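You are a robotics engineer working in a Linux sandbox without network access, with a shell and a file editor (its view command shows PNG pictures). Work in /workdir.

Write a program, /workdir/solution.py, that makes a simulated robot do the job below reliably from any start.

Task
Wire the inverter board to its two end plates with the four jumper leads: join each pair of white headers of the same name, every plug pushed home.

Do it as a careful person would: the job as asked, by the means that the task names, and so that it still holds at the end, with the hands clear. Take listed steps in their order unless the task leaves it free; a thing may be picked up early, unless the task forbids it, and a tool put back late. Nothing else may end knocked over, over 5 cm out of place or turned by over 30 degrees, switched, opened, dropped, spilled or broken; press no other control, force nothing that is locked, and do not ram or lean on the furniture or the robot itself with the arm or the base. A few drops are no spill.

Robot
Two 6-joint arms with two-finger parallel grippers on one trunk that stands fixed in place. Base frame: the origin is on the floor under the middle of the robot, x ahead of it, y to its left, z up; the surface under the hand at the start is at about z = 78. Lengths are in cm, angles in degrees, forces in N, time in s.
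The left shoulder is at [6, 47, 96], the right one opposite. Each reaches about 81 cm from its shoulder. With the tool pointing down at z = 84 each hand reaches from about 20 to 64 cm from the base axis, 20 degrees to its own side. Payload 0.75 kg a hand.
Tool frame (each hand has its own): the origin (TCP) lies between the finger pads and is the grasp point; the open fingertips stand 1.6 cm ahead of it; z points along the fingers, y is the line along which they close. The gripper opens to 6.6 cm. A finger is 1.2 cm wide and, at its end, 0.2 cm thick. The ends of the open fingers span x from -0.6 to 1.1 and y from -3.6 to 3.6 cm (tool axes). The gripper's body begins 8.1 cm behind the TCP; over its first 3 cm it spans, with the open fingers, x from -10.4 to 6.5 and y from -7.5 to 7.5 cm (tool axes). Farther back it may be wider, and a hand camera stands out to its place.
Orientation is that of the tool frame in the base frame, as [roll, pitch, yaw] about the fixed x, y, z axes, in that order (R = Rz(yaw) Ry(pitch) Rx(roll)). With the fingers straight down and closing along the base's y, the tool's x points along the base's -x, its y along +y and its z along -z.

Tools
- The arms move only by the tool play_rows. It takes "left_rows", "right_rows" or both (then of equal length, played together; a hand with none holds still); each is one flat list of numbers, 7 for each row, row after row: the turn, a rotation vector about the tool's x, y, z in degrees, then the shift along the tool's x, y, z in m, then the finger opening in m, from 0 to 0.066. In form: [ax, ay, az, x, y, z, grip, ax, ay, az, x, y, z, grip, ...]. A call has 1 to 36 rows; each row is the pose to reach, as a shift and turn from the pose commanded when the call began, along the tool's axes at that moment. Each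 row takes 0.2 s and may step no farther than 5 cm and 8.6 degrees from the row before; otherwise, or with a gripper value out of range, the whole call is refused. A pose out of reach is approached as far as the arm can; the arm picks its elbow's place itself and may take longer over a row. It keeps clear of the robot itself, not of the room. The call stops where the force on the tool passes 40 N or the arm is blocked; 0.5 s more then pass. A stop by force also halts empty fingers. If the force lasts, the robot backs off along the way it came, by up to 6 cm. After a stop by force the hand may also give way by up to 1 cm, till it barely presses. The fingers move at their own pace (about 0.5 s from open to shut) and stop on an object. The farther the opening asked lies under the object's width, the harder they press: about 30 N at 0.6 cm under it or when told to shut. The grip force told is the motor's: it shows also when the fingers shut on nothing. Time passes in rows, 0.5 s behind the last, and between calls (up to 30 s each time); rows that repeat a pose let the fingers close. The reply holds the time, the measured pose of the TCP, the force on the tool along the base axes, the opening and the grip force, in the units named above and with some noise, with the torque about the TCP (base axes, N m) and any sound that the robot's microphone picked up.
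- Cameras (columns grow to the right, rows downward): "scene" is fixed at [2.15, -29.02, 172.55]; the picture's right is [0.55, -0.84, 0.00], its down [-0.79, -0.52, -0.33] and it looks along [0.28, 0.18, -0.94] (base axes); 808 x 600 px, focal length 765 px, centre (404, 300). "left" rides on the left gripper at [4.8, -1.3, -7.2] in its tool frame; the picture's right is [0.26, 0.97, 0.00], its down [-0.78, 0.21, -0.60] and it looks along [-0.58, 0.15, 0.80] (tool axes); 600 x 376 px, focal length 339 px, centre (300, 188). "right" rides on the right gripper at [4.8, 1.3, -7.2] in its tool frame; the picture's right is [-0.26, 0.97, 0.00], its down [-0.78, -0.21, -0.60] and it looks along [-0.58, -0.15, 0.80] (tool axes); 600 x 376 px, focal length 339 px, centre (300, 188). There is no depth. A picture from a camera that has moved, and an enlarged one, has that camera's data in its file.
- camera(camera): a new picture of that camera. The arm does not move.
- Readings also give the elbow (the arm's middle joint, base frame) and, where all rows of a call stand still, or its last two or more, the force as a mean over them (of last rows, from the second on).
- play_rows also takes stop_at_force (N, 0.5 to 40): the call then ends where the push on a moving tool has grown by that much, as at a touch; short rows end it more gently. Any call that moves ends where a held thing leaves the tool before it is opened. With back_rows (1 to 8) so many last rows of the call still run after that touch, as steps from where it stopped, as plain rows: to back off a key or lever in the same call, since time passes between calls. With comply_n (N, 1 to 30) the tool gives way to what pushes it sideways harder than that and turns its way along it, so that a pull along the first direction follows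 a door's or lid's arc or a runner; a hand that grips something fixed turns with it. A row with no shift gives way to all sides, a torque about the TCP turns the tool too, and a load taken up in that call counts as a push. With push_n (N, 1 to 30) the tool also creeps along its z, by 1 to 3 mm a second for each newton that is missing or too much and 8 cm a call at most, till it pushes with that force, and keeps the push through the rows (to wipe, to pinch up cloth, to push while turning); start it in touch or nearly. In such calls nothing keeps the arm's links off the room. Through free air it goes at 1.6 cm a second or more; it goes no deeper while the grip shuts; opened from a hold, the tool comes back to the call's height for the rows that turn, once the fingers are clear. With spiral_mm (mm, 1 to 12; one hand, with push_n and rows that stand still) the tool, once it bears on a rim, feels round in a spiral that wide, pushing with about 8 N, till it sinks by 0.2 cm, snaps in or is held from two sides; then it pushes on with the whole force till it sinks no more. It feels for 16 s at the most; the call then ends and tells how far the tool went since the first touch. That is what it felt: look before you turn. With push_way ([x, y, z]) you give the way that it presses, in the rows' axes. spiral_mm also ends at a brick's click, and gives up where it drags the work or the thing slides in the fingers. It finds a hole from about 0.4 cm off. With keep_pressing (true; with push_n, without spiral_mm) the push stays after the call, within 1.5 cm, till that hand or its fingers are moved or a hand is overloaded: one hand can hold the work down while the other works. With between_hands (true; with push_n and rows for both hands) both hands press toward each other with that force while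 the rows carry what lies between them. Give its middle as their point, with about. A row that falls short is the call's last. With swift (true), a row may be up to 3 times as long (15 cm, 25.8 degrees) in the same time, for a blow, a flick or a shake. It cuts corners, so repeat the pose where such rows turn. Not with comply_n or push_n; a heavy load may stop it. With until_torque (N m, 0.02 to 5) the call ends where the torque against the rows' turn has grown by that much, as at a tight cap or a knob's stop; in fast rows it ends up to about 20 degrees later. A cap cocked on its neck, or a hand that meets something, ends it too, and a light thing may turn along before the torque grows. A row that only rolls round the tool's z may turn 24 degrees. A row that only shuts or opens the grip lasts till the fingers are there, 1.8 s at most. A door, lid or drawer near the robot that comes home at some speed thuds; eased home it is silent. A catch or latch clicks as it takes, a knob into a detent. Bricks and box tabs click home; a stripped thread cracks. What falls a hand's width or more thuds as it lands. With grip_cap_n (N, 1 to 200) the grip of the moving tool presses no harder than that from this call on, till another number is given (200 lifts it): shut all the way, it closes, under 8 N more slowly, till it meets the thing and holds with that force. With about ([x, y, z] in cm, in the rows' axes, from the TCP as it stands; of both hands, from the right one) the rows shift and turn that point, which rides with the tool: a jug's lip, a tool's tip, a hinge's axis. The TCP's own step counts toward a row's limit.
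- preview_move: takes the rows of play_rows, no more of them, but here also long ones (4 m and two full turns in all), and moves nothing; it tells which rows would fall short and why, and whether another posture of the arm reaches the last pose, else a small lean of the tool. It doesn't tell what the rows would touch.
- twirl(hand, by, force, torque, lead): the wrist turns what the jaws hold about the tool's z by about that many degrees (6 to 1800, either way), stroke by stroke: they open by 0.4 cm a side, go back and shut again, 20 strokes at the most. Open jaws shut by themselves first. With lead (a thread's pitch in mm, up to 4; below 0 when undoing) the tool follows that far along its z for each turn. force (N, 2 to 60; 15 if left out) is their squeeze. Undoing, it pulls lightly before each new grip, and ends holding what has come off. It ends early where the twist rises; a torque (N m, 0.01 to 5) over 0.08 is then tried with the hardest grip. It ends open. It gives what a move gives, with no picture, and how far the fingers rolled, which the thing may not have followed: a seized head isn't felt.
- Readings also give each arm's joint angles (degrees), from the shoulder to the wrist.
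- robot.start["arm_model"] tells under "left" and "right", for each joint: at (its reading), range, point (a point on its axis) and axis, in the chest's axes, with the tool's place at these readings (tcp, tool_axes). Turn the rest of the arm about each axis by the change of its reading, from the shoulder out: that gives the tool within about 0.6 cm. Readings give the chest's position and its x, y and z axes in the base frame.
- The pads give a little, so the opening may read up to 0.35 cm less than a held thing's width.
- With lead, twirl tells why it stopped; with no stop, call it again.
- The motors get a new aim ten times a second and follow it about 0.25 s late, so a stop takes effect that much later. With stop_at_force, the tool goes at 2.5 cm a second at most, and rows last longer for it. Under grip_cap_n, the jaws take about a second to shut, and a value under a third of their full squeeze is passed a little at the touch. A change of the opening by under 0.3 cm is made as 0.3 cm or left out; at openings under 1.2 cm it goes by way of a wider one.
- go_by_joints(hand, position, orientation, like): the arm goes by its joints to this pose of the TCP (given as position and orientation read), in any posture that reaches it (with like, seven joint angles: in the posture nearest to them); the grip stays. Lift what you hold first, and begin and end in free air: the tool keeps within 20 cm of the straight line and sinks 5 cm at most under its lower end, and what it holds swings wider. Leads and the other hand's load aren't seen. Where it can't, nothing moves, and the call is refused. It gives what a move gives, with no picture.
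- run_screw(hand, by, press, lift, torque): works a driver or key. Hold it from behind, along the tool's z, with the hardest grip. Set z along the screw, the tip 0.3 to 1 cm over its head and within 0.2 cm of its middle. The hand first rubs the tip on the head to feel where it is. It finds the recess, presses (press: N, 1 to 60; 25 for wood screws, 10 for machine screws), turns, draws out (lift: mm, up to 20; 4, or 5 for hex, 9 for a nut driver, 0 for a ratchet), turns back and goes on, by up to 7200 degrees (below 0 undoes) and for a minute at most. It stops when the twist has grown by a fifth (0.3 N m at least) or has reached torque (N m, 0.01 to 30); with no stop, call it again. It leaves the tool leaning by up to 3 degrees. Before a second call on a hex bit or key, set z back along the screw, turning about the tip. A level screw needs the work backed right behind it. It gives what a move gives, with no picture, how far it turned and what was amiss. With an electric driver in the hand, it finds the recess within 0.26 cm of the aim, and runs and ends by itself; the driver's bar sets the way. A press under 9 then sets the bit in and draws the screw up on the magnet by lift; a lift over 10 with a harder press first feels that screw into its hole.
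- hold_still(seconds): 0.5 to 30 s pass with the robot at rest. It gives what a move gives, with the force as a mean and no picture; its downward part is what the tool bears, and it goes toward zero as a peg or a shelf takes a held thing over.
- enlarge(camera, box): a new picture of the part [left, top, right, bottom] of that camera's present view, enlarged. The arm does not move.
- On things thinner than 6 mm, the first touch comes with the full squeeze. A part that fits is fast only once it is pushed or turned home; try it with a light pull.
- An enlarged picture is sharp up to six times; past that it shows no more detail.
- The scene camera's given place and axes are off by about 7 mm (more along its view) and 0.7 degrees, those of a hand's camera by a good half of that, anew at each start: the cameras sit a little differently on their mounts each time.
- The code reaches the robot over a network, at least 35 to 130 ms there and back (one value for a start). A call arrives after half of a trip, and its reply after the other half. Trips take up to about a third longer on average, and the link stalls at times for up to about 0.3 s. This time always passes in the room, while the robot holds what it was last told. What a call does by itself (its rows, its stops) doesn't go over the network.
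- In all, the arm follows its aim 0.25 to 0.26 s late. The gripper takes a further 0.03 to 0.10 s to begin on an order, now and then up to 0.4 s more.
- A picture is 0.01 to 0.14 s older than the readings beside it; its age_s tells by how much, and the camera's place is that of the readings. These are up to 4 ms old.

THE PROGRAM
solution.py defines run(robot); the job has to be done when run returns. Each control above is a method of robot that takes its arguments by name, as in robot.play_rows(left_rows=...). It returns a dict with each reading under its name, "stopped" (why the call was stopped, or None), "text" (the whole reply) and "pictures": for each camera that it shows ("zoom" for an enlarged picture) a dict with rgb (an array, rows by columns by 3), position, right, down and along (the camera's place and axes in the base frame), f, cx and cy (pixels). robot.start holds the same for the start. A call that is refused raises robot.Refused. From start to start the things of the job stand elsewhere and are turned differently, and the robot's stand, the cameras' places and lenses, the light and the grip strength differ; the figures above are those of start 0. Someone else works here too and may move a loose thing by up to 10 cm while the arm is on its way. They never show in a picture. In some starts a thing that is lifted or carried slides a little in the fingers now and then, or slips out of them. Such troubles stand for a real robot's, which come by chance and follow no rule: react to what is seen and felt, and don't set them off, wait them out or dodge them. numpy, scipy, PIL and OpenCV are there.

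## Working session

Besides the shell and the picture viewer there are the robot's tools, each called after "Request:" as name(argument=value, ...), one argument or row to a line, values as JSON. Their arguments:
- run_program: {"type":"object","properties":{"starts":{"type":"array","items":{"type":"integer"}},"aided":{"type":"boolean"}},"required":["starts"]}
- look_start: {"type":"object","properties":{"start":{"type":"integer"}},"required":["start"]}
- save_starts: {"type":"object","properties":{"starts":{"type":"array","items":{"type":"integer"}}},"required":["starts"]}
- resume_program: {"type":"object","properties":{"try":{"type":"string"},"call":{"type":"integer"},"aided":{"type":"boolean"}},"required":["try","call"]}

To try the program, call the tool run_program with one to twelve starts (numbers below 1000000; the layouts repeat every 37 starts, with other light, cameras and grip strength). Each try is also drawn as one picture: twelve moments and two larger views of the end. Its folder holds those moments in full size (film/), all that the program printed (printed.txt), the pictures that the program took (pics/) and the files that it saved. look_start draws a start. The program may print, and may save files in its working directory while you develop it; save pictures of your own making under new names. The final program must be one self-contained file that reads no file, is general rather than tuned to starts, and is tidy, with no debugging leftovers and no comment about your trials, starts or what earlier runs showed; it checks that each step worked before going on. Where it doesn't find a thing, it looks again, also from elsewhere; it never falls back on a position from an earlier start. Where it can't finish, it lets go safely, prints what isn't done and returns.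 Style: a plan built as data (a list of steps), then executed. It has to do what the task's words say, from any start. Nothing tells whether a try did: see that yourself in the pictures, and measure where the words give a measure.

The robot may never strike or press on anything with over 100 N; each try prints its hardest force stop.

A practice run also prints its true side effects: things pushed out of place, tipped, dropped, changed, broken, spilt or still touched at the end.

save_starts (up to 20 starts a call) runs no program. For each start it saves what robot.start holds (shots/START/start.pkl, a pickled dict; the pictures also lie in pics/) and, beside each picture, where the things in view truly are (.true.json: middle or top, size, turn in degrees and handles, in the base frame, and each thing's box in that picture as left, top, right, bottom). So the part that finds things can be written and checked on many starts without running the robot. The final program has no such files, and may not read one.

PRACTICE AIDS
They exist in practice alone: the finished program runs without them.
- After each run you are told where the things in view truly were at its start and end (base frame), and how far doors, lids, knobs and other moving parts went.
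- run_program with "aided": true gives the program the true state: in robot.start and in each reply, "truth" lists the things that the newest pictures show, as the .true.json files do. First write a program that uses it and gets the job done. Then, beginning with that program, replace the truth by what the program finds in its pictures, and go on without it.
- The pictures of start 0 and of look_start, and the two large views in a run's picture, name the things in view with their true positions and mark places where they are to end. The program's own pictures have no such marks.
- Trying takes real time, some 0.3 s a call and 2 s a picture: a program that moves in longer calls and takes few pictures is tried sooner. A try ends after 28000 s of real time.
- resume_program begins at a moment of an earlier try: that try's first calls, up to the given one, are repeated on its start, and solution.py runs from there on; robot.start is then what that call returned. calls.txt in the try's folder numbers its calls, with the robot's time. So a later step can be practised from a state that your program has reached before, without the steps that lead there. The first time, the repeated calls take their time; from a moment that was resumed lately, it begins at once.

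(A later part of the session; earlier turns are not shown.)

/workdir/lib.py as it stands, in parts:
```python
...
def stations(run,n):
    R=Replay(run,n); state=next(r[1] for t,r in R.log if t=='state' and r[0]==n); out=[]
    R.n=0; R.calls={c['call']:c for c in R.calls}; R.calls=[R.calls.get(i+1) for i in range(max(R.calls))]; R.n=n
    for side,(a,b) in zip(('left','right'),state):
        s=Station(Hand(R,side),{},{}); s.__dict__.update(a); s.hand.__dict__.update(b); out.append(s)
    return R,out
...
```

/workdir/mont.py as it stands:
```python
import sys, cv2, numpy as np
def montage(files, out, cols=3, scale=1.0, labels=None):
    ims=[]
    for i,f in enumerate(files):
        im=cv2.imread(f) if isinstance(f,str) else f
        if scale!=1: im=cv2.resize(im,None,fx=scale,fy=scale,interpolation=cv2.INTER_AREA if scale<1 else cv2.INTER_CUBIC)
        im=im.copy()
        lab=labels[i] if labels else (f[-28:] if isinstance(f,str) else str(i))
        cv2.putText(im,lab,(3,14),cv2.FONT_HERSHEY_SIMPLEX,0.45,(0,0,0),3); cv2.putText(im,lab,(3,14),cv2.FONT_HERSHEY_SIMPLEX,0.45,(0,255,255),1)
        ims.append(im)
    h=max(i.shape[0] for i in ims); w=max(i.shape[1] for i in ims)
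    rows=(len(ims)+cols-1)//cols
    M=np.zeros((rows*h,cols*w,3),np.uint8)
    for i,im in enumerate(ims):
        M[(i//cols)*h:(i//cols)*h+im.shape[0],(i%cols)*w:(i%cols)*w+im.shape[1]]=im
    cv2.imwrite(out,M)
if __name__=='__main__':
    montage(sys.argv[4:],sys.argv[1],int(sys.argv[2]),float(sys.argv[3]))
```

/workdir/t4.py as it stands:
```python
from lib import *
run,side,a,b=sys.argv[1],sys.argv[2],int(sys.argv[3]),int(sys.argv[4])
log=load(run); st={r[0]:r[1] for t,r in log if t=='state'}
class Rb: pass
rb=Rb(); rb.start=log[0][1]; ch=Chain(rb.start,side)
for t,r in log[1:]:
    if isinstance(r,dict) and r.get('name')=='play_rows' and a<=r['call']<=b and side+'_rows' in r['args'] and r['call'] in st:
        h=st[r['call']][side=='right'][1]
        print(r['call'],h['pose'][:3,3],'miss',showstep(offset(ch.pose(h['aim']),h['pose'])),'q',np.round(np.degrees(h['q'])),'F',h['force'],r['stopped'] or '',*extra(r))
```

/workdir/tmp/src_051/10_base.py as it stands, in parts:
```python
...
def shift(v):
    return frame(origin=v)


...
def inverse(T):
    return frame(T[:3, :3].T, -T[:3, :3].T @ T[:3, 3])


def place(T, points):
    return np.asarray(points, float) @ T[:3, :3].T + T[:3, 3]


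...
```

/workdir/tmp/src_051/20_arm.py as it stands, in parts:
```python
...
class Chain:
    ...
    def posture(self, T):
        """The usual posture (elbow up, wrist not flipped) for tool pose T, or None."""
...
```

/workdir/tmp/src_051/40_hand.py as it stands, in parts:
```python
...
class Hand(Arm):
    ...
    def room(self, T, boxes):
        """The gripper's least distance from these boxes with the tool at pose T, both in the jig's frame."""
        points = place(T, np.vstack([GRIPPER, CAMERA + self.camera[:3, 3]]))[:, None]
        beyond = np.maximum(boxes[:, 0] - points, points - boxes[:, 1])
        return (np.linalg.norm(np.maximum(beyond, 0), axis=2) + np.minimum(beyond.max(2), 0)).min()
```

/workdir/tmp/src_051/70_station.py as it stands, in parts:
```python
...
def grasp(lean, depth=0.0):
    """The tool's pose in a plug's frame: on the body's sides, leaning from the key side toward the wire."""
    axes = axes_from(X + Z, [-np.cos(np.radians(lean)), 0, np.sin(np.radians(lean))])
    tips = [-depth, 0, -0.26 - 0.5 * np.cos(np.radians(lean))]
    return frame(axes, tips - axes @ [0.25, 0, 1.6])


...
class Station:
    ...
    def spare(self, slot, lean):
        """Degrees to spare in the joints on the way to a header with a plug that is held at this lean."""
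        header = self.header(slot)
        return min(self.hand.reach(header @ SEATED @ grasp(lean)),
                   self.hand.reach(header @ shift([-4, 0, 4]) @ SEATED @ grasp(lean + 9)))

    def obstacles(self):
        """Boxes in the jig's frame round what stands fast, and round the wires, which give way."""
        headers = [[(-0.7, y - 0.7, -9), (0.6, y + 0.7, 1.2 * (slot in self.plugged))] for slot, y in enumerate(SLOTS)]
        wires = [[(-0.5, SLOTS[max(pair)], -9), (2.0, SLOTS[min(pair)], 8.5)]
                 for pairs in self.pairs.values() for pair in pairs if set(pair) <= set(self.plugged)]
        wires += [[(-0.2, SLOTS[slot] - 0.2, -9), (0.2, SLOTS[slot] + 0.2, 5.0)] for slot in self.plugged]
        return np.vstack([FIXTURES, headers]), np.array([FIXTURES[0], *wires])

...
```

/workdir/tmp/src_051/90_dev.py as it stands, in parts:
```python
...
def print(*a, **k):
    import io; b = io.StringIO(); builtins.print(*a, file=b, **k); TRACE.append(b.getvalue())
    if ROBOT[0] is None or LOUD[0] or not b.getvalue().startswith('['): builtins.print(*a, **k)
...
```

View /workdir/tmp/m.png

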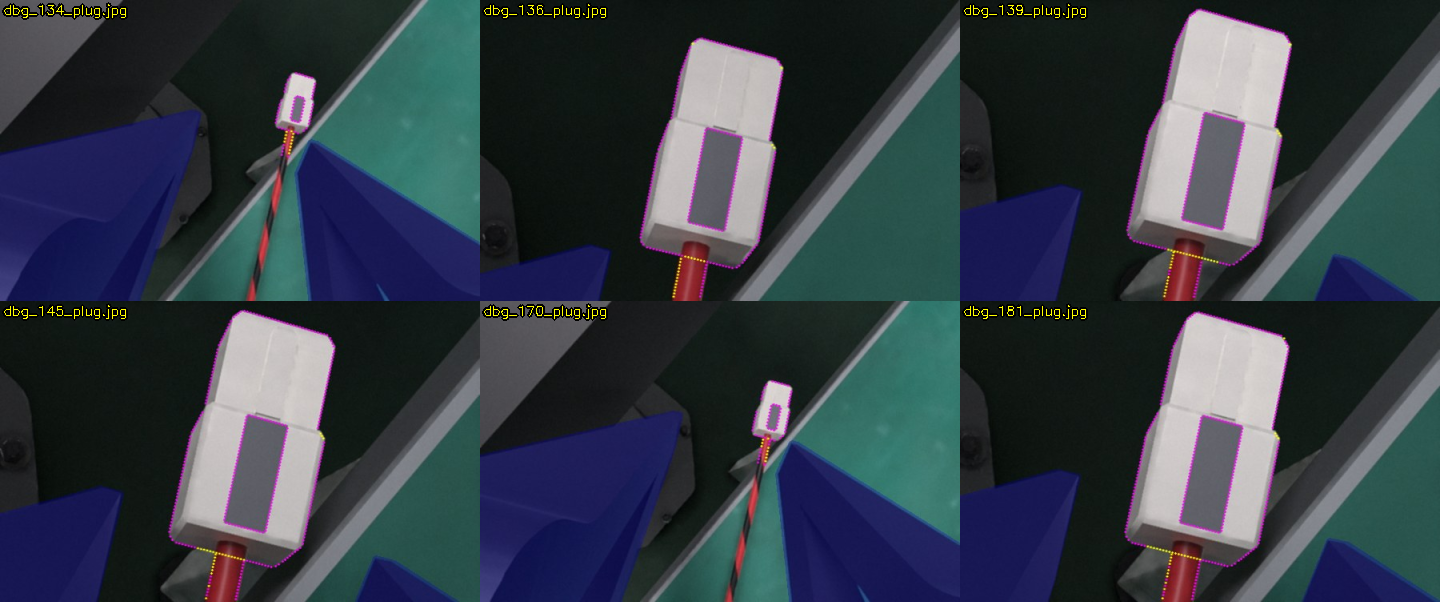

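View /workdir/runs/052_start61/film.png

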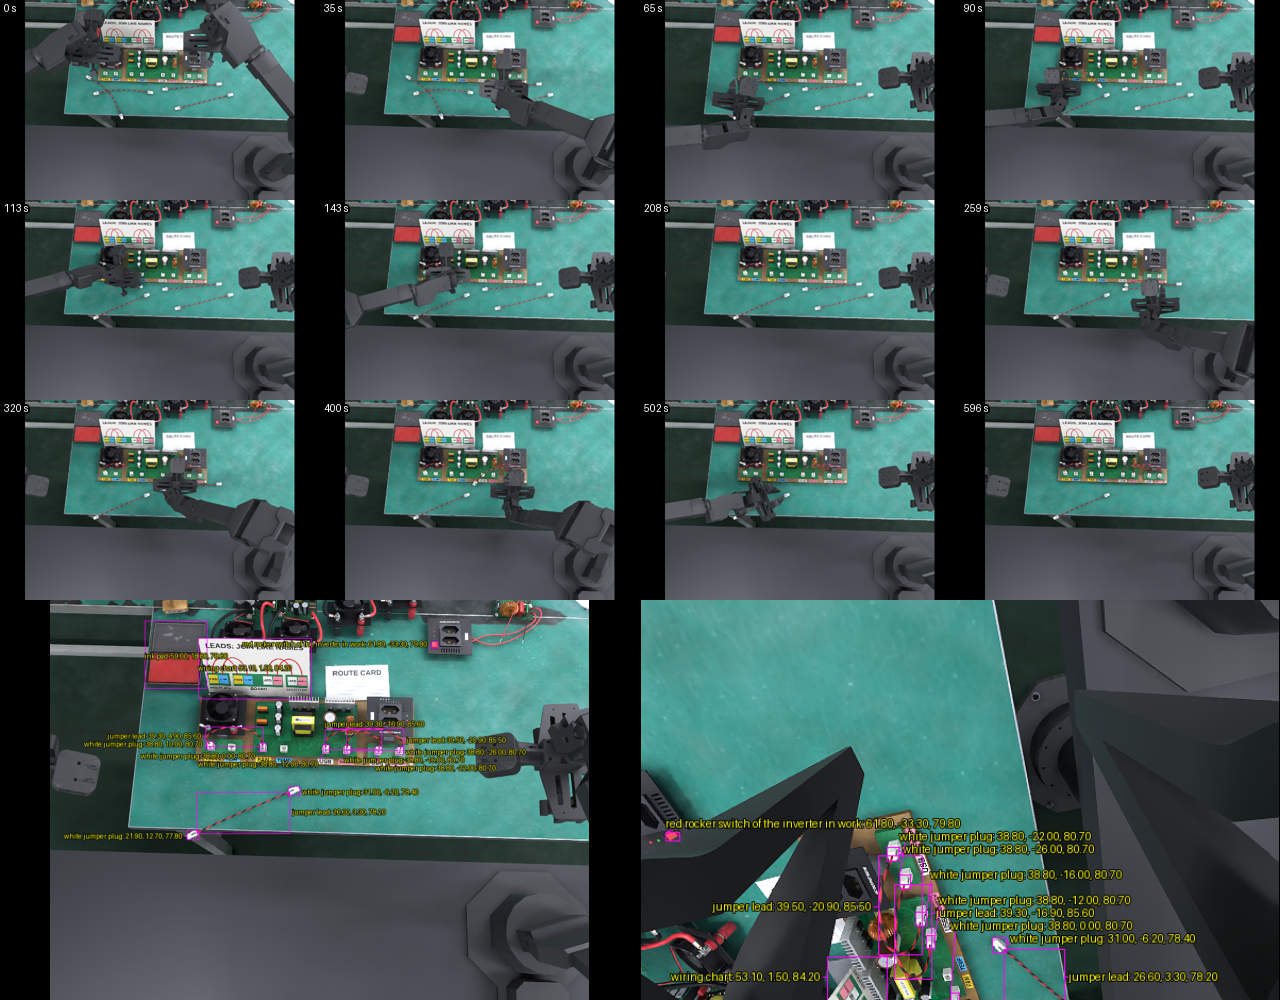

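```bash
cd /workdir && cat > tmp/a1.py <<'E'
from lib import *
import re
def terms(S,plug,slot,opening=2.2):
    h=S.hand; fast,wires=S.obstacles(); to=inverse(S.jig)
    print('plug',place(to,plug[:3,3]),plug[:3,2])
    for lean in -18,0,15,26,33,38,42,44,50:
        T=plug@grasp(lean)
        a=h.chain.posture(T); b=h.chain.posture(T@shift(-4.5*Z))
        f=lambda a:None if a is None else np.round(np.degrees(a))
        print(lean,f(a),f(b),'room',round(h.room(to@T,fast),2),round(h.room(to@T,wires),2),'there',round(S.spare(slot,lean),1))
R,(L,S)=stations('052_start61',159)
print(L.pairs,L.plugged)
terms(L,L.jig@L.tried[-1],3)
S.plugged=L.plugged;S.pairs=L.pairs
terms(S,S.jig@L.tried[-1],3)
R,(L,S)=stations('052_start31',135)
print(L.pairs,L.plugged)
terms(L,L.jig@L.tried[-1],3)
E
PYTHONPATH=.:$PYTHONPATH python3 tmp/a1.py; python3 t4.py 052_start31 left 128 145;  cd runs/052_start31 && python3 ../../mont.py /workdir/tmp/m.png 3 0.8 dbg_130_plug.jpg dbg_133_plug.jpg dbg_137_plug.jpg dbg_143_plug.jpg dbg_164_plug.jpg dbg_171_plug.jpg
```

```text
{'left': [(0, 2), (1, 3)], 'right': [(7, 5), (6, 4)]} {0: np.True_, 2: np.True_}
plug [-7.88  2.03 -1.96] [ 0.47 -0.88 -0.03]
-18 None None room 2.75 2.86 there -1.0
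0 None None room 3.35 1.51 there -1.0
15 None None room 2.94 1.32 there 7.5
26 None None room 2.47 1.75 there 12.1
33 None None room 2.12 2.12 there 14.4
38 [  65.   38.   95.   -4.   11. -172.] [  65.   30.  102.   -4.   12. -172.] room 1.87 1.87 there 15.6
42 [  65.   38.   98.  -17.    4. -159.] [  65.   29.  106.  -15.    5. -161.] room 1.65 1.65 there 16.4
44 [ 65.  37. 100. -80.   1. -97.] [  65.   29.  108.  -64.    2. -113.] room 1.54 1.54 there 16.7
50 [  65.   38.  103. -170.   10.   -7.] [  66.   30.  112. -169.   11.   -7.] room -0.18 -0.18 there 17.2
plug [-7.88  2.03 -1.96] [ 0.39 -0.92 -0.03]
-18 [ 54.  35.  92.  24.  46. -75.] [ 52.  30.  93.  23.  52. -74.] room 2.75 2.86 there -1.0
0 [ 60.  40.  80.   2.  60. -54.] [ 60.  36.  78.   2.  66. -54.] room 3.35 1.51 there 10.8
15 [ 65.  47.  68.  -9.  76. -45.] [ 66.  45.  62.  -9.  83. -46.] room 2.94 1.32 there 19.2
26 [ 68.  54.  56. -16.  88. -42.] [ 69.  55.  47. -16.  97. -43.] room 2.47 1.75 there 24.2
33 [ 70.  60.  48. -20.  97. -42.] [ 71.  64.  33. -20. 108. -44.] room 2.12 2.12 there 26.7
38 [ 71.  65.  41. -23. 103. -43.] None room 1.87 1.87 there 28.1
42 [ 71.  69.  33. -26. 109. -44.] None room 1.65 1.65 there 29.0
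44 None None room 1.54 1.54 there 29.4
50 None None room -0.18 -0.18 there 30.1
{'left': [(0, 2), (1, 3)], 'right': [(7, 5), (6, 4)]} {0: np.True_, 2: np.True_}
plug [-10.79   2.66  -1.96] [-0.63 -0.77 -0.02]
-18 [ 64.  46.  71. -18.  72. 122.] [ 66.  44.  66. -18.  79. 121.] room 2.93 2.93 there 1.0
0 [ 57.  41.  79.  -2.  61. 109.] [ 57.  37.  77.  -1.  67. 109.] room 3.43 2.22 there 12.7
15 [51. 39. 84. 16. 55. 93.] [50. 34. 83. 15. 61. 93.] room 3.0 -0.66 there 21.1
26 [47. 39. 86. 30. 55. 79.] [44. 35. 86. 28. 60. 80.] room 1.8 -0.94 there 26.0
33 [44. 40. 87. 39. 57. 71.] [41. 36. 87. 37. 62. 73.] room 0.86 -0.56 there 28.3
38 [42. 42. 87. 44. 58. 66.] [39. 37. 87. 42. 63. 67.] room 0.68 -1.0 there 29.6
42 [41. 43. 87. 49. 60. 62.] [37. 39. 87. 46. 65. 63.] room -0.16 -0.66 there 30.3
44 [40. 43. 87. 51. 61. 60.] [36. 39. 87. 48. 66. 61.] room -0.83 -0.51 there 30.6
50 [38. 45. 87. 56. 64. 55.] [34. 42. 87. 53. 69. 56.] room -1.52 -0.51 there 31.1
129 [34.63  6.93 83.65] miss [ 0.1  -0.33  0.65 -0.34 -0.69 -0.82] q [42. 36. 86. 37. 62. 74.] F [ 1.9 -1.4  4.5] 
131 [34.82  6.84 80.95] miss [ 0.52 -0.15  0.63 -0.13 -0.64  0.27] q [42. 39. 87. 38. 58. 69.] F [ 1.9 -1.8  5.4] 
134 [34.24  6.38 79.82] miss [ 0.45 -0.16  0.59 -0.14 -0.69 -0.08] q [42. 40. 88. 41. 57. 67.] F [ 2.2 -1.7  4.8] 
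135 [34.23  6.29 79.52] miss [ 0.87  0.2   1.1  -0.32 -0.42  0.37] q [42. 41. 88. 41. 56. 66.] F [ 0.8  6.3 13.1] 
138 [34.25  6.27 79.49] miss [ 0.58  0.41  0.58 -0.29 -0.12  0.54] q [43. 41. 87. 40. 58. 69.] F [-11.2  13.1   8.9] 
140 [34.34  6.08 79.54] miss [0.8  0.51 0.06 0.36 0.59 0.66] q [43. 41. 87. 40. 56. 68.] F [ 9.1 -1.9  5.3] 
142 [34.32  6.09 79.54] miss [ 1.19  0.31  0.72 -0.7  -0.    1.16] q [43. 40. 88. 39. 55. 69.] F [ 6.4 -1.4  8.4] 
144 [34.29  6.12 79.7 ] miss [-0.03  0.03  0.16  0.24  0.13 -0.36] q [43. 40. 87. 39. 56. 69.] F [-9.8  8.8  1.6] 
145 [34.3   6.12 79.71] miss [ 0.01 -0.    0.01  0.    0.    0.  ] q [43. 40. 87. 39. 56. 69.] F [-2.7  3.   0.5] 
```

View /workdir/tmp/m.png

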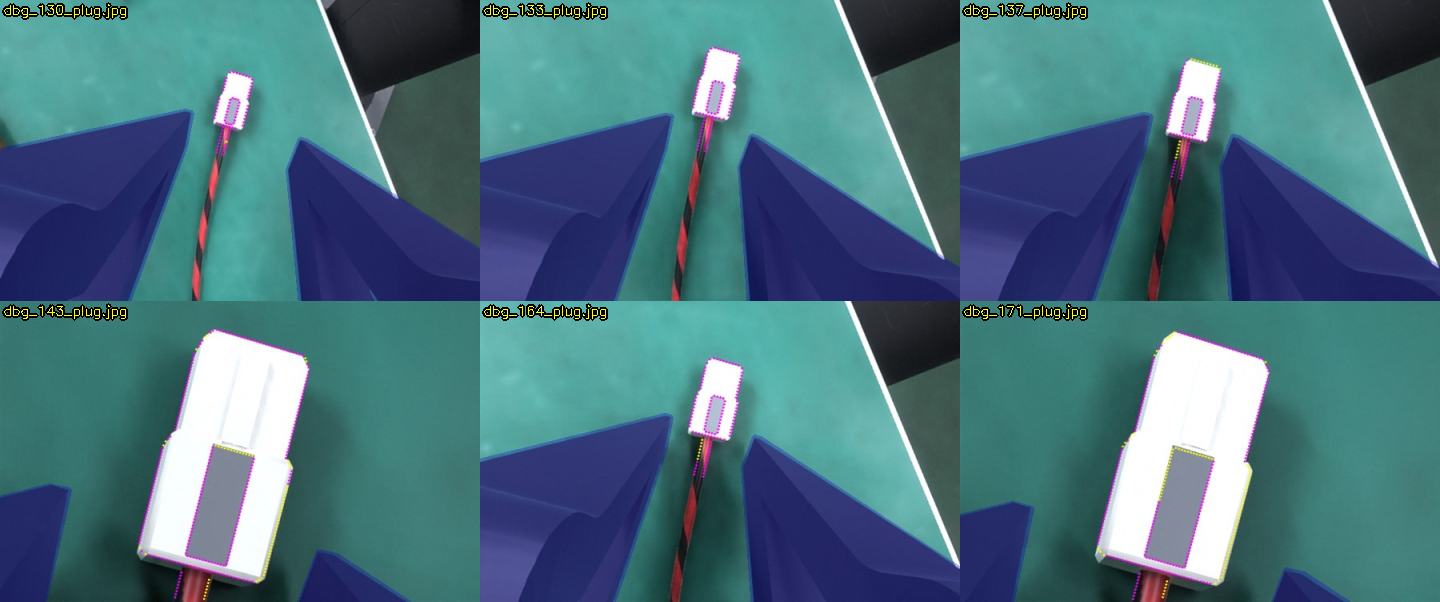

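```bash
cd /workdir && sed -n 7,12p runs/052_start61/trace.txt | cut -c1-250; cat src/55_leads.py src/50_jig.py
```

```text
[30] jig 0.85 [41.52 -6.11 80.87  0.93 -0.65  4.43]
[30] leads 6 [(array([-8., 17.]), 2, 0.82, 0), (array([-6., 11.]), 2, 0.71, 0)]
[30] options [(5.41, array([-16.33,  11.18]), False), (2.02, array([-1.47, 24.95]), False), (5.03, array([-6.72,  0.83]), False)]
[30] grasp 1.06 33 0
[32] fingers 0.94 [ 0.51  0.09 -0.64 -0.33 -0.25  0.36]
[33] plug 0.92 [ 0.87  1.82  0.17  0.16  2.93 -1.78]


# ---------------------------------------------------------------- finding plugs and leads

class Ground:
    """A patch of the bench as a view shows it, laid flat. Places on it are in the jig's frame."""
    CELLS = 16      # to the cm

    def __init__(self, view, jig, x_range, y_range, height):
        self.view, self.jig, self.height = view, jig, height - RIM
        self.corner = np.array([x_range[0], y_range[0]])
        xs, ys = np.arange(*x_range, 1 / self.CELLS), np.arange(*y_range, 1 / self.CELLS)
        self.points = np.stack(np.broadcast_arrays(xs[:, None], ys, self.height), -1)
        self.pixels = view.pixels(place(jig, self.points))
        self.seen = view.shows(self.pixels)

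    def disc(self, width):
        return cv2.getStructuringElement(cv2.MORPH_ELLIPSE, (int(width * self.CELLS) | 1,) * 2)

    def by_mat(self):
        """Which places have the mat round them; its colour is taken from in front of the jig."""
        colour = np.log(cv2.blur(lookup(self.view.rgb, self.pixels), (5, 5)) + 15)
        front = self.seen & np.all(np.abs(self.points[..., :2] - [-9, 0]) < [5, 25], -1)
        off = colour - np.median(colour[front], 0)
        mat = self.seen & (np.ptp(off, axis=2) < 0.25) & (np.abs(off[..., 1]) < 0.6)
        return cv2.blur(mat.astype(np.float32), (4 * self.CELLS,) * 2) > 0.2

    def white_spots(self, allowed=True):
        """Places (base frame) of the white things of about a plug's width, the fattest first."""
        white = lookup(self.view.channels[WHITE], self.pixels)
        around = cv2.morphologyEx(cv2.morphologyEx(white, cv2.MORPH_CLOSE, self.disc(0.7)), cv2.MORPH_OPEN, self.disc(2.8))
        mask = (white > 1.15 * around + 22) & self.seen
        depth = cv2.GaussianBlur(cv2.distanceTransform(mask.astype(np.uint8), cv2.DIST_L2, 3), (0, 0), 2) / self.CELLS
        peaks = np.argwhere((depth == cv2.dilate(depth, self.disc(1.2))) & (depth > 0.22) & allowed)
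        spots = []
        for cell in sorted(map(tuple, peaks), key=lambda cell: -depth[cell]):
            if all(np.linalg.norm(self.points[cell] - spot) > 0.6 for spot in spots):
                spots.append(self.points[cell])
        return [place(self.jig, spot) for spot in spots]

    def wire_map(self):
        """From 0 to 1: how much darker than the mat beside it each place is."""
        green = lookup(self.view.channels[GREEN], self.pixels)
        mat = cv2.morphologyEx(np.minimum(green, 1.2 * np.median(green[self.seen])), cv2.MORPH_CLOSE, self.disc(0.9))
        return np.where(self.seen, np.clip(2 - 2 * green / (mat + 1), 0, 1), 0.3).astype(np.float32)

    def sample(self, image, points):
        return lookup(image, (points[..., :2] - self.corner)[..., ::-1] * self.CELLS + 0.5)


def resting(axes, view, spot, level):
    """The plug with these axes that the view shows at spot and whose lowest corner is on that level."""
    height = level - (np.vstack([PLUG_BODY, PLUG_NOSE]) @ axes[2]).min()
    return frame(axes, view.on_level(view.pixels(spot), height))


def flat_attitudes():
    return [axes_from(Z, place(turn(Z, yaw), X)) for yaw in range(0, 360, 12)]


def usual_rests(first, toward):
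    """The poses (jig's frame) that the free plug of a lead in header first comes to rest near: stretched or curled."""
    mirror = np.array([1, toward, 1])
    return [frame(axes_from(key * mirror, tip * mirror), [x, SLOTS[first] + y * toward, 1 - RIM])
            for x, y, key, tip in [(-3.8, 13.3, [-0.92, -0.15, 0.35], [-0.35, 0.58, -0.72]),
                                   (-5.6, 6.5, [-0.48, 0.0, 0.85], [-0.77, -0.46, -0.42])]]


def attitudes_near(view, usual):
    """Axes near those of a pose with which a plug there has its stripe in view."""
    poses = [usual @ turn(X, a) @ turn(Y, b) @ turn(Z, c)
             for a, b, c in itertools.product(range(-36, 37, 12), range(-30, 31, 15), range(-36, 37, 18))]
    return [T[:3, :3] for T in poses if T[:3, 0] @ unit(view.eye - usual[:3, 3]) > 0.4]


def standing_spots(view, usual):
    """The likeliest few places of a plug that stands like this pose and within some cm of it."""
    spots = []
    for T in seek(view, WIRED_PLUG, [frame(axes, usual[:3, 3]) for axes in attitudes_near(view, usual)], 6, 150, 0.8):
        if all(np.linalg.norm(T[:3, 3] - spot) > 1.2 for spot in spots):
            spots.append(T[:3, 3])
    return spots[:3]


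def find_plug(view, poses, reach, sigma=(1.5, (5, 5, 12))):
    """The best fit of a plug near any of these poses, whichever way it is rolled."""
    reaches = (0.15, 0.1, 0.06, 0.03)
    fits = [fit([view], WIRED_PLUG, T, sigma, reaches) for T in seek(view, WIRED_PLUG, poses, reach, 3)]
    best = max(fits, key=lambda f: f.merit)
    if best.score > 0.3:
        others = [best.pose @ turn(X, flip) @ turn(Z, roll) for flip in (0, 180) for roll in range(0, 360, 45)]
        best = max([best] + [fit([view], WIRED_PLUG, T, sigma, reaches) for T in others], key=lambda f: f.merit)
    return best


def find_standing(view, spot, usual):
    """The best fit of a plug that stands near spot like the usual pose, on the bench or a little over it."""
    poses = [resting(axes, view, spot, usual[2, 3] - below)
             for axes in attitudes_near(view, frame(usual[:3, :3], spot)) for below in (1.0, 0.3)]
    fits = [fit([view], WIRED_PLUG, T, (1.0, 8), (0.15, 0.1, 0.06, 0.03)) for T in seek(view, WIRED_PLUG, poses, 0.5, 8)]
    best = max(fits, key=lambda f: f.merit * (f.support('stripe') > 0.6), default=None)
    return best and fit([view], WIRED_PLUG, best.pose, (1.0, 8), (0.1, 0.06, 0.03, 0.02))


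def find_plugs(ground, allowed, attitudes, limit=24):
    """The fits of all plugs on a patch of ground. attitudes(spot) gives the ways one might lie there."""
    view, found = ground.view, []
    for spot in ground.white_spots(allowed)[:limit]:
        pixel = view.pixels(spot)[None]
        hulls = [cv2.convexHull(view.pixels(place(f.pose, np.vstack([PLUG_BODY, PLUG_NOSE]))).astype(np.float32))
                 for f in found]
        if any(cv2.pointPolygonTest(hull, tuple(map(float, pixel[0])), False) > 0 for hull in hulls):
            continue
        level = spot[2] - ground.height - RIM
        best = find_plug(view, [resting(axes, view, spot, level) for axes in attitudes(spot)], 0.8)
        if best.score > 0.5 and all(gap(best.pose, f.pose)[0] > 0.8 for f in found):
            found.append(best)
    return found


class Lead:
    """A loose lead: its plugs' poses and the course of its wire, in the jig's frame."""

    def __init__(self, plugs, wire):
        self.plugs, self.wire = plugs, wire
        bodies = [place(T, np.outer(np.linspace(-1, 1, 9), Z))[:, :2] for T in plugs]
        self.course = np.vstack([wire, *bodies])
        self.under = []         # the leads that lie on this one


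def trace(ground, darkness, A, B):
    """The wire's course from plug A to plug B, and how well the picture bears it out."""
    share = np.linspace(0, 1, 77)[:, None]
    a, b = place(A, -Z), place(B, -Z)
    handles = a, a - A[:3, 2] * WIRE / 3.3, b - B[:3, 2] * WIRE / 3.3, b
    curve = sum(weight * share ** k * (1 - share) ** (3 - k) * point
                for k, (weight, point) in enumerate(zip((1, 3, 3, 1), handles)))[:, :2]
    steps = np.gradient(curve, axis=0)
    length = np.linalg.norm(steps, axis=1).sum()
    if abs(length - WIRE) > 2.5:
        return curve, 0.0
    across = unit(steps)[:, ::-1] * [1, -1]
    bends = np.sin(np.pi * share * np.arange(1, 5)).T[:, :, None] * across
    for blur, step in ((0.5, 0.25), (0.2, 0.08), (0.08, 0.03)):
        image = cv2.GaussianBlur(darkness, (0, 0), blur * ground.CELLS)
        for order in (0, 1, 0, 1, 2, 3) * 2:
            amounts = np.arange(-5, 6) * step / (order + 1)
            tries = curve + amounts[:, None, None] * bends[order]
            curve = tries[np.argmax(ground.sample(image, tries).mean(1) - 0.003 * np.abs(amounts) * (order + 1))]
    return curve, ground.sample(image, curve[None]).mean() - 0.04 * abs(length - WIRE)


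def wire_on(view, plug):
    """Whether a wire runs over the top of a plug that lies flat."""
    axes = axes_from(Z, plug[:3, 2])
    along, across = np.meshgrid(np.linspace(-0.9, 0.9, 25), np.linspace(-0.38, 0.38, 11))
    top = np.dstack([np.full_like(along, 0.4), across, along])
    green = lookup(view.channels[GREEN], view.pixels(place(frame(axes, plug[:3, 3]), top)))
    return np.mean(green < 0.42 * np.percentile(green, 80)) > 0.05


def find_leads(view, jig):
    """The loose leads that lie flat round the jig."""
    ground = Ground(view, jig, (-24, 10), (-44, 44), 0.3)
    off_jig = (ground.points[..., 0] < -3.0) | (np.abs(ground.points[..., 1]) > 21)
    fits = find_plugs(ground, off_jig & ground.by_mat(), lambda spot: flat_attitudes())
    plugs = []
    for found in fits:
        T, eye = inverse(jig) @ found.pose, place(inverse(jig), view.eye)
        ray = T[:3, 3] - eye
        plugs.append(frame(T[:3, :3], eye + ray * (0.44 - RIM - eye[2]) / ray[2]))
    darkness = ground.wire_map()
    joins = [(*trace(ground, darkness, plugs[i], plugs[j]), i, j) for i, j in itertools.combinations(range(len(plugs)), 2)]
    leads, used = [], set()
    for wire, merit, i, j in sorted(joins, key=lambda entry: -entry[1]):
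        if merit > 0.35 and not used & {i, j}:
            leads.append(Lead([plugs[i], plugs[j]], wire))
            leads[-1].merit = merit  # dev
            used |= {i, j}
    for i in set(range(len(plugs))) - used:
        if fits[i].score > 0.7 and fits[i].support('wire') > 0.6:
            leads.append(Lead([plugs[i]], place(plugs[i], np.outer(np.linspace(-1, -1 - WIRE, 77), Z))[:, :2]))
            leads[-1].merit = 0  # dev
    for lead, other in itertools.permutations(leads, 2):
        for T in lead.plugs:
            local = place(inverse(T), np.c_[other.wire, np.full(len(other.wire), T[2, 3])])
            if np.any((np.abs(local[:, 2]) < 0.9) & (np.linalg.norm(local[:, :2], axis=1) < 0.5)):
                lower, upper = (lead, other) if wire_on(view, jig @ T) else (other, lead)
                lower.under.append(upper)
    DBG('leads', view, jig, leads, fits)
    return leads


# ---------------------------------------------------------------- finding the jig

def jig_guesses(view, slots, count=20):
    """Level poses of the jig that put these headers and labels on light patches, behind the mat's edge."""
    xs, ys = np.arange(28, 66, 0.25), np.arange(-50, 50, 0.25)

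    def laid_flat(image, height):
        pixels = view.pixels(np.stack(np.broadcast_arrays(xs[:, None], ys, height), -1))
        return np.where(view.shows(pixels), np.log(lookup(cv2.blur(image, (3, 3)), pixels) + 30), np.nan)

    def stands_out(image, size, sides):
        middle = cv2.blur(np.nan_to_num(image), size)
        steps = np.sort([middle - np.roll(image, (-dx, -dy), (0, 1)) for dx, dy in sides], 0)
        return cv2.dilate(np.clip(np.nan_to_num(steps[len(steps) // 4]), 0, 0.4), np.ones((3, 3)))

    warmth = laid_flat(view.rgb[..., 0], BENCH + 0.6) - laid_flat(view.rgb[..., 1], BENCH + 0.6)
    signs = [(stands_out(laid_flat(view.channels[WHITE], BENCH + 2), (3, 3), [(5, 0), (-4, 0), (0, 7), (0, -7)]), 0, 0),
             (stands_out(laid_flat(view.channels[BRIGHT], BENCH + 0.6), (9, 3), [(3, 0), (-4, 0)]), -2, 0),
             (stands_out(warmth, (3, 3), [(-8, 0), (-12, 0)]), -2, 2),
             (stands_out(warmth, (3, 3), [(-8, 0), (-12, 0)]), -2, -2)]
    found = []
    for yaw, stretch in itertools.product(np.arange(-10, 11, 2.0), (0.86, 0.93, 1.0, 1.07, 1.14)):
        total = 0
        for y, (image, dx, dy) in itertools.product((SLOTS[slots] - SLOTS[slots].mean()) * stretch, signs):
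            move = np.round(place(turn(Z, yaw), [dx, y + dy, 0])[:2] / 0.25).astype(int)
            total = total + np.roll(image, -move, (0, 1))
        for i, j in np.argwhere((total == cv2.dilate(total, np.ones((9, 9)))) & (total > 0.6 * total.max())):
            found.append((total[i, j], shift([xs[i], ys[j], BENCH + RIM]) @ turn(Z, yaw)))
    guesses = []
    for _, T in sorted(found, key=lambda entry: -entry[0]):
        if len(guesses) < count and all(gap(T, other)[0] > 1.5 for other in guesses):
            guesses.append(T)
    return [T @ shift(-SLOTS[slots].mean() * Y) for T in guesses]


def fit_jig(view, guess, slots, reach, plugged=()):
    """The jig's pose near a guess: first from these slots alone, then from all that the view shows."""
    middle = SLOTS[slots].mean()
    whole = jig_shape(middle, plugged)
    near = [part for part in whole if part.name[1] in slots]
    T = guess @ shift(middle * Y)
    ray = T[:3, 3] - view.eye
    poses = [shift(ray * depth) @ nudge(T, np.r_[0, 0, 0, unit(ray) * np.radians(roll)])
             for depth in np.linspace(-0.16, 0.16, 9) for roll in (-4, -2, 0, 2, 4)]
    fits = [fit([view], near, start, (2, 4), (0.25, 0.2, 0.12, 0.08)) for start in seek(view, near, poses, reach, 4)]
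    best = max(fits, key=lambda f: f.score)
    if best.score > 0.3:
        best = fit([view], whole, best.pose, (2, 4), (0.3, 0.2, 0.12, 0.08, 0.05), prior=T)
    best.pose = best.pose @ shift(-middle * Y)
    best.slots = [slot for slot in range(len(SLOTS))
                  if max(best.support(('header', slot)), best.support(('label', slot))) > 0.55]
    return best


def levelled(T):
    """The jig's pose with its known height and without tilt."""
    return frame(axes_from(T[:3, 0], Z), [T[0, 3], T[1, 3], BENCH + RIM])


def label_likeness(view, jig, first, second):
    """How alike two labels are in print and colour; zero where either is hidden."""
    across, along = np.meshgrid(np.linspace(-2.4, -1.55, 14), np.linspace(-1.35, 1.35, 44))
    prints, hues = [], []
    for slot in first, second:
        pixels = view.pixels(place(jig, np.dstack([across, along + SLOTS[slot], np.full_like(along, -1.8)])))
        if view.shows(pixels).mean() < 0.9:
            return 0.0
        patch = cv2.GaussianBlur(lookup(view.rgb, pixels), (0, 0), 1.0)
        ink = patch.max(2) - patch.max(2).mean()
        prints.append(ink / np.sqrt(np.mean(ink ** 2) + 60))
        paper = np.percentile(patch, 80, axis=(0, 1))
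        hues.append(paper / paper.max())
    return np.mean(prints[0] * prints[1]) - np.abs(hues[0] - hues[1]).sum()
```

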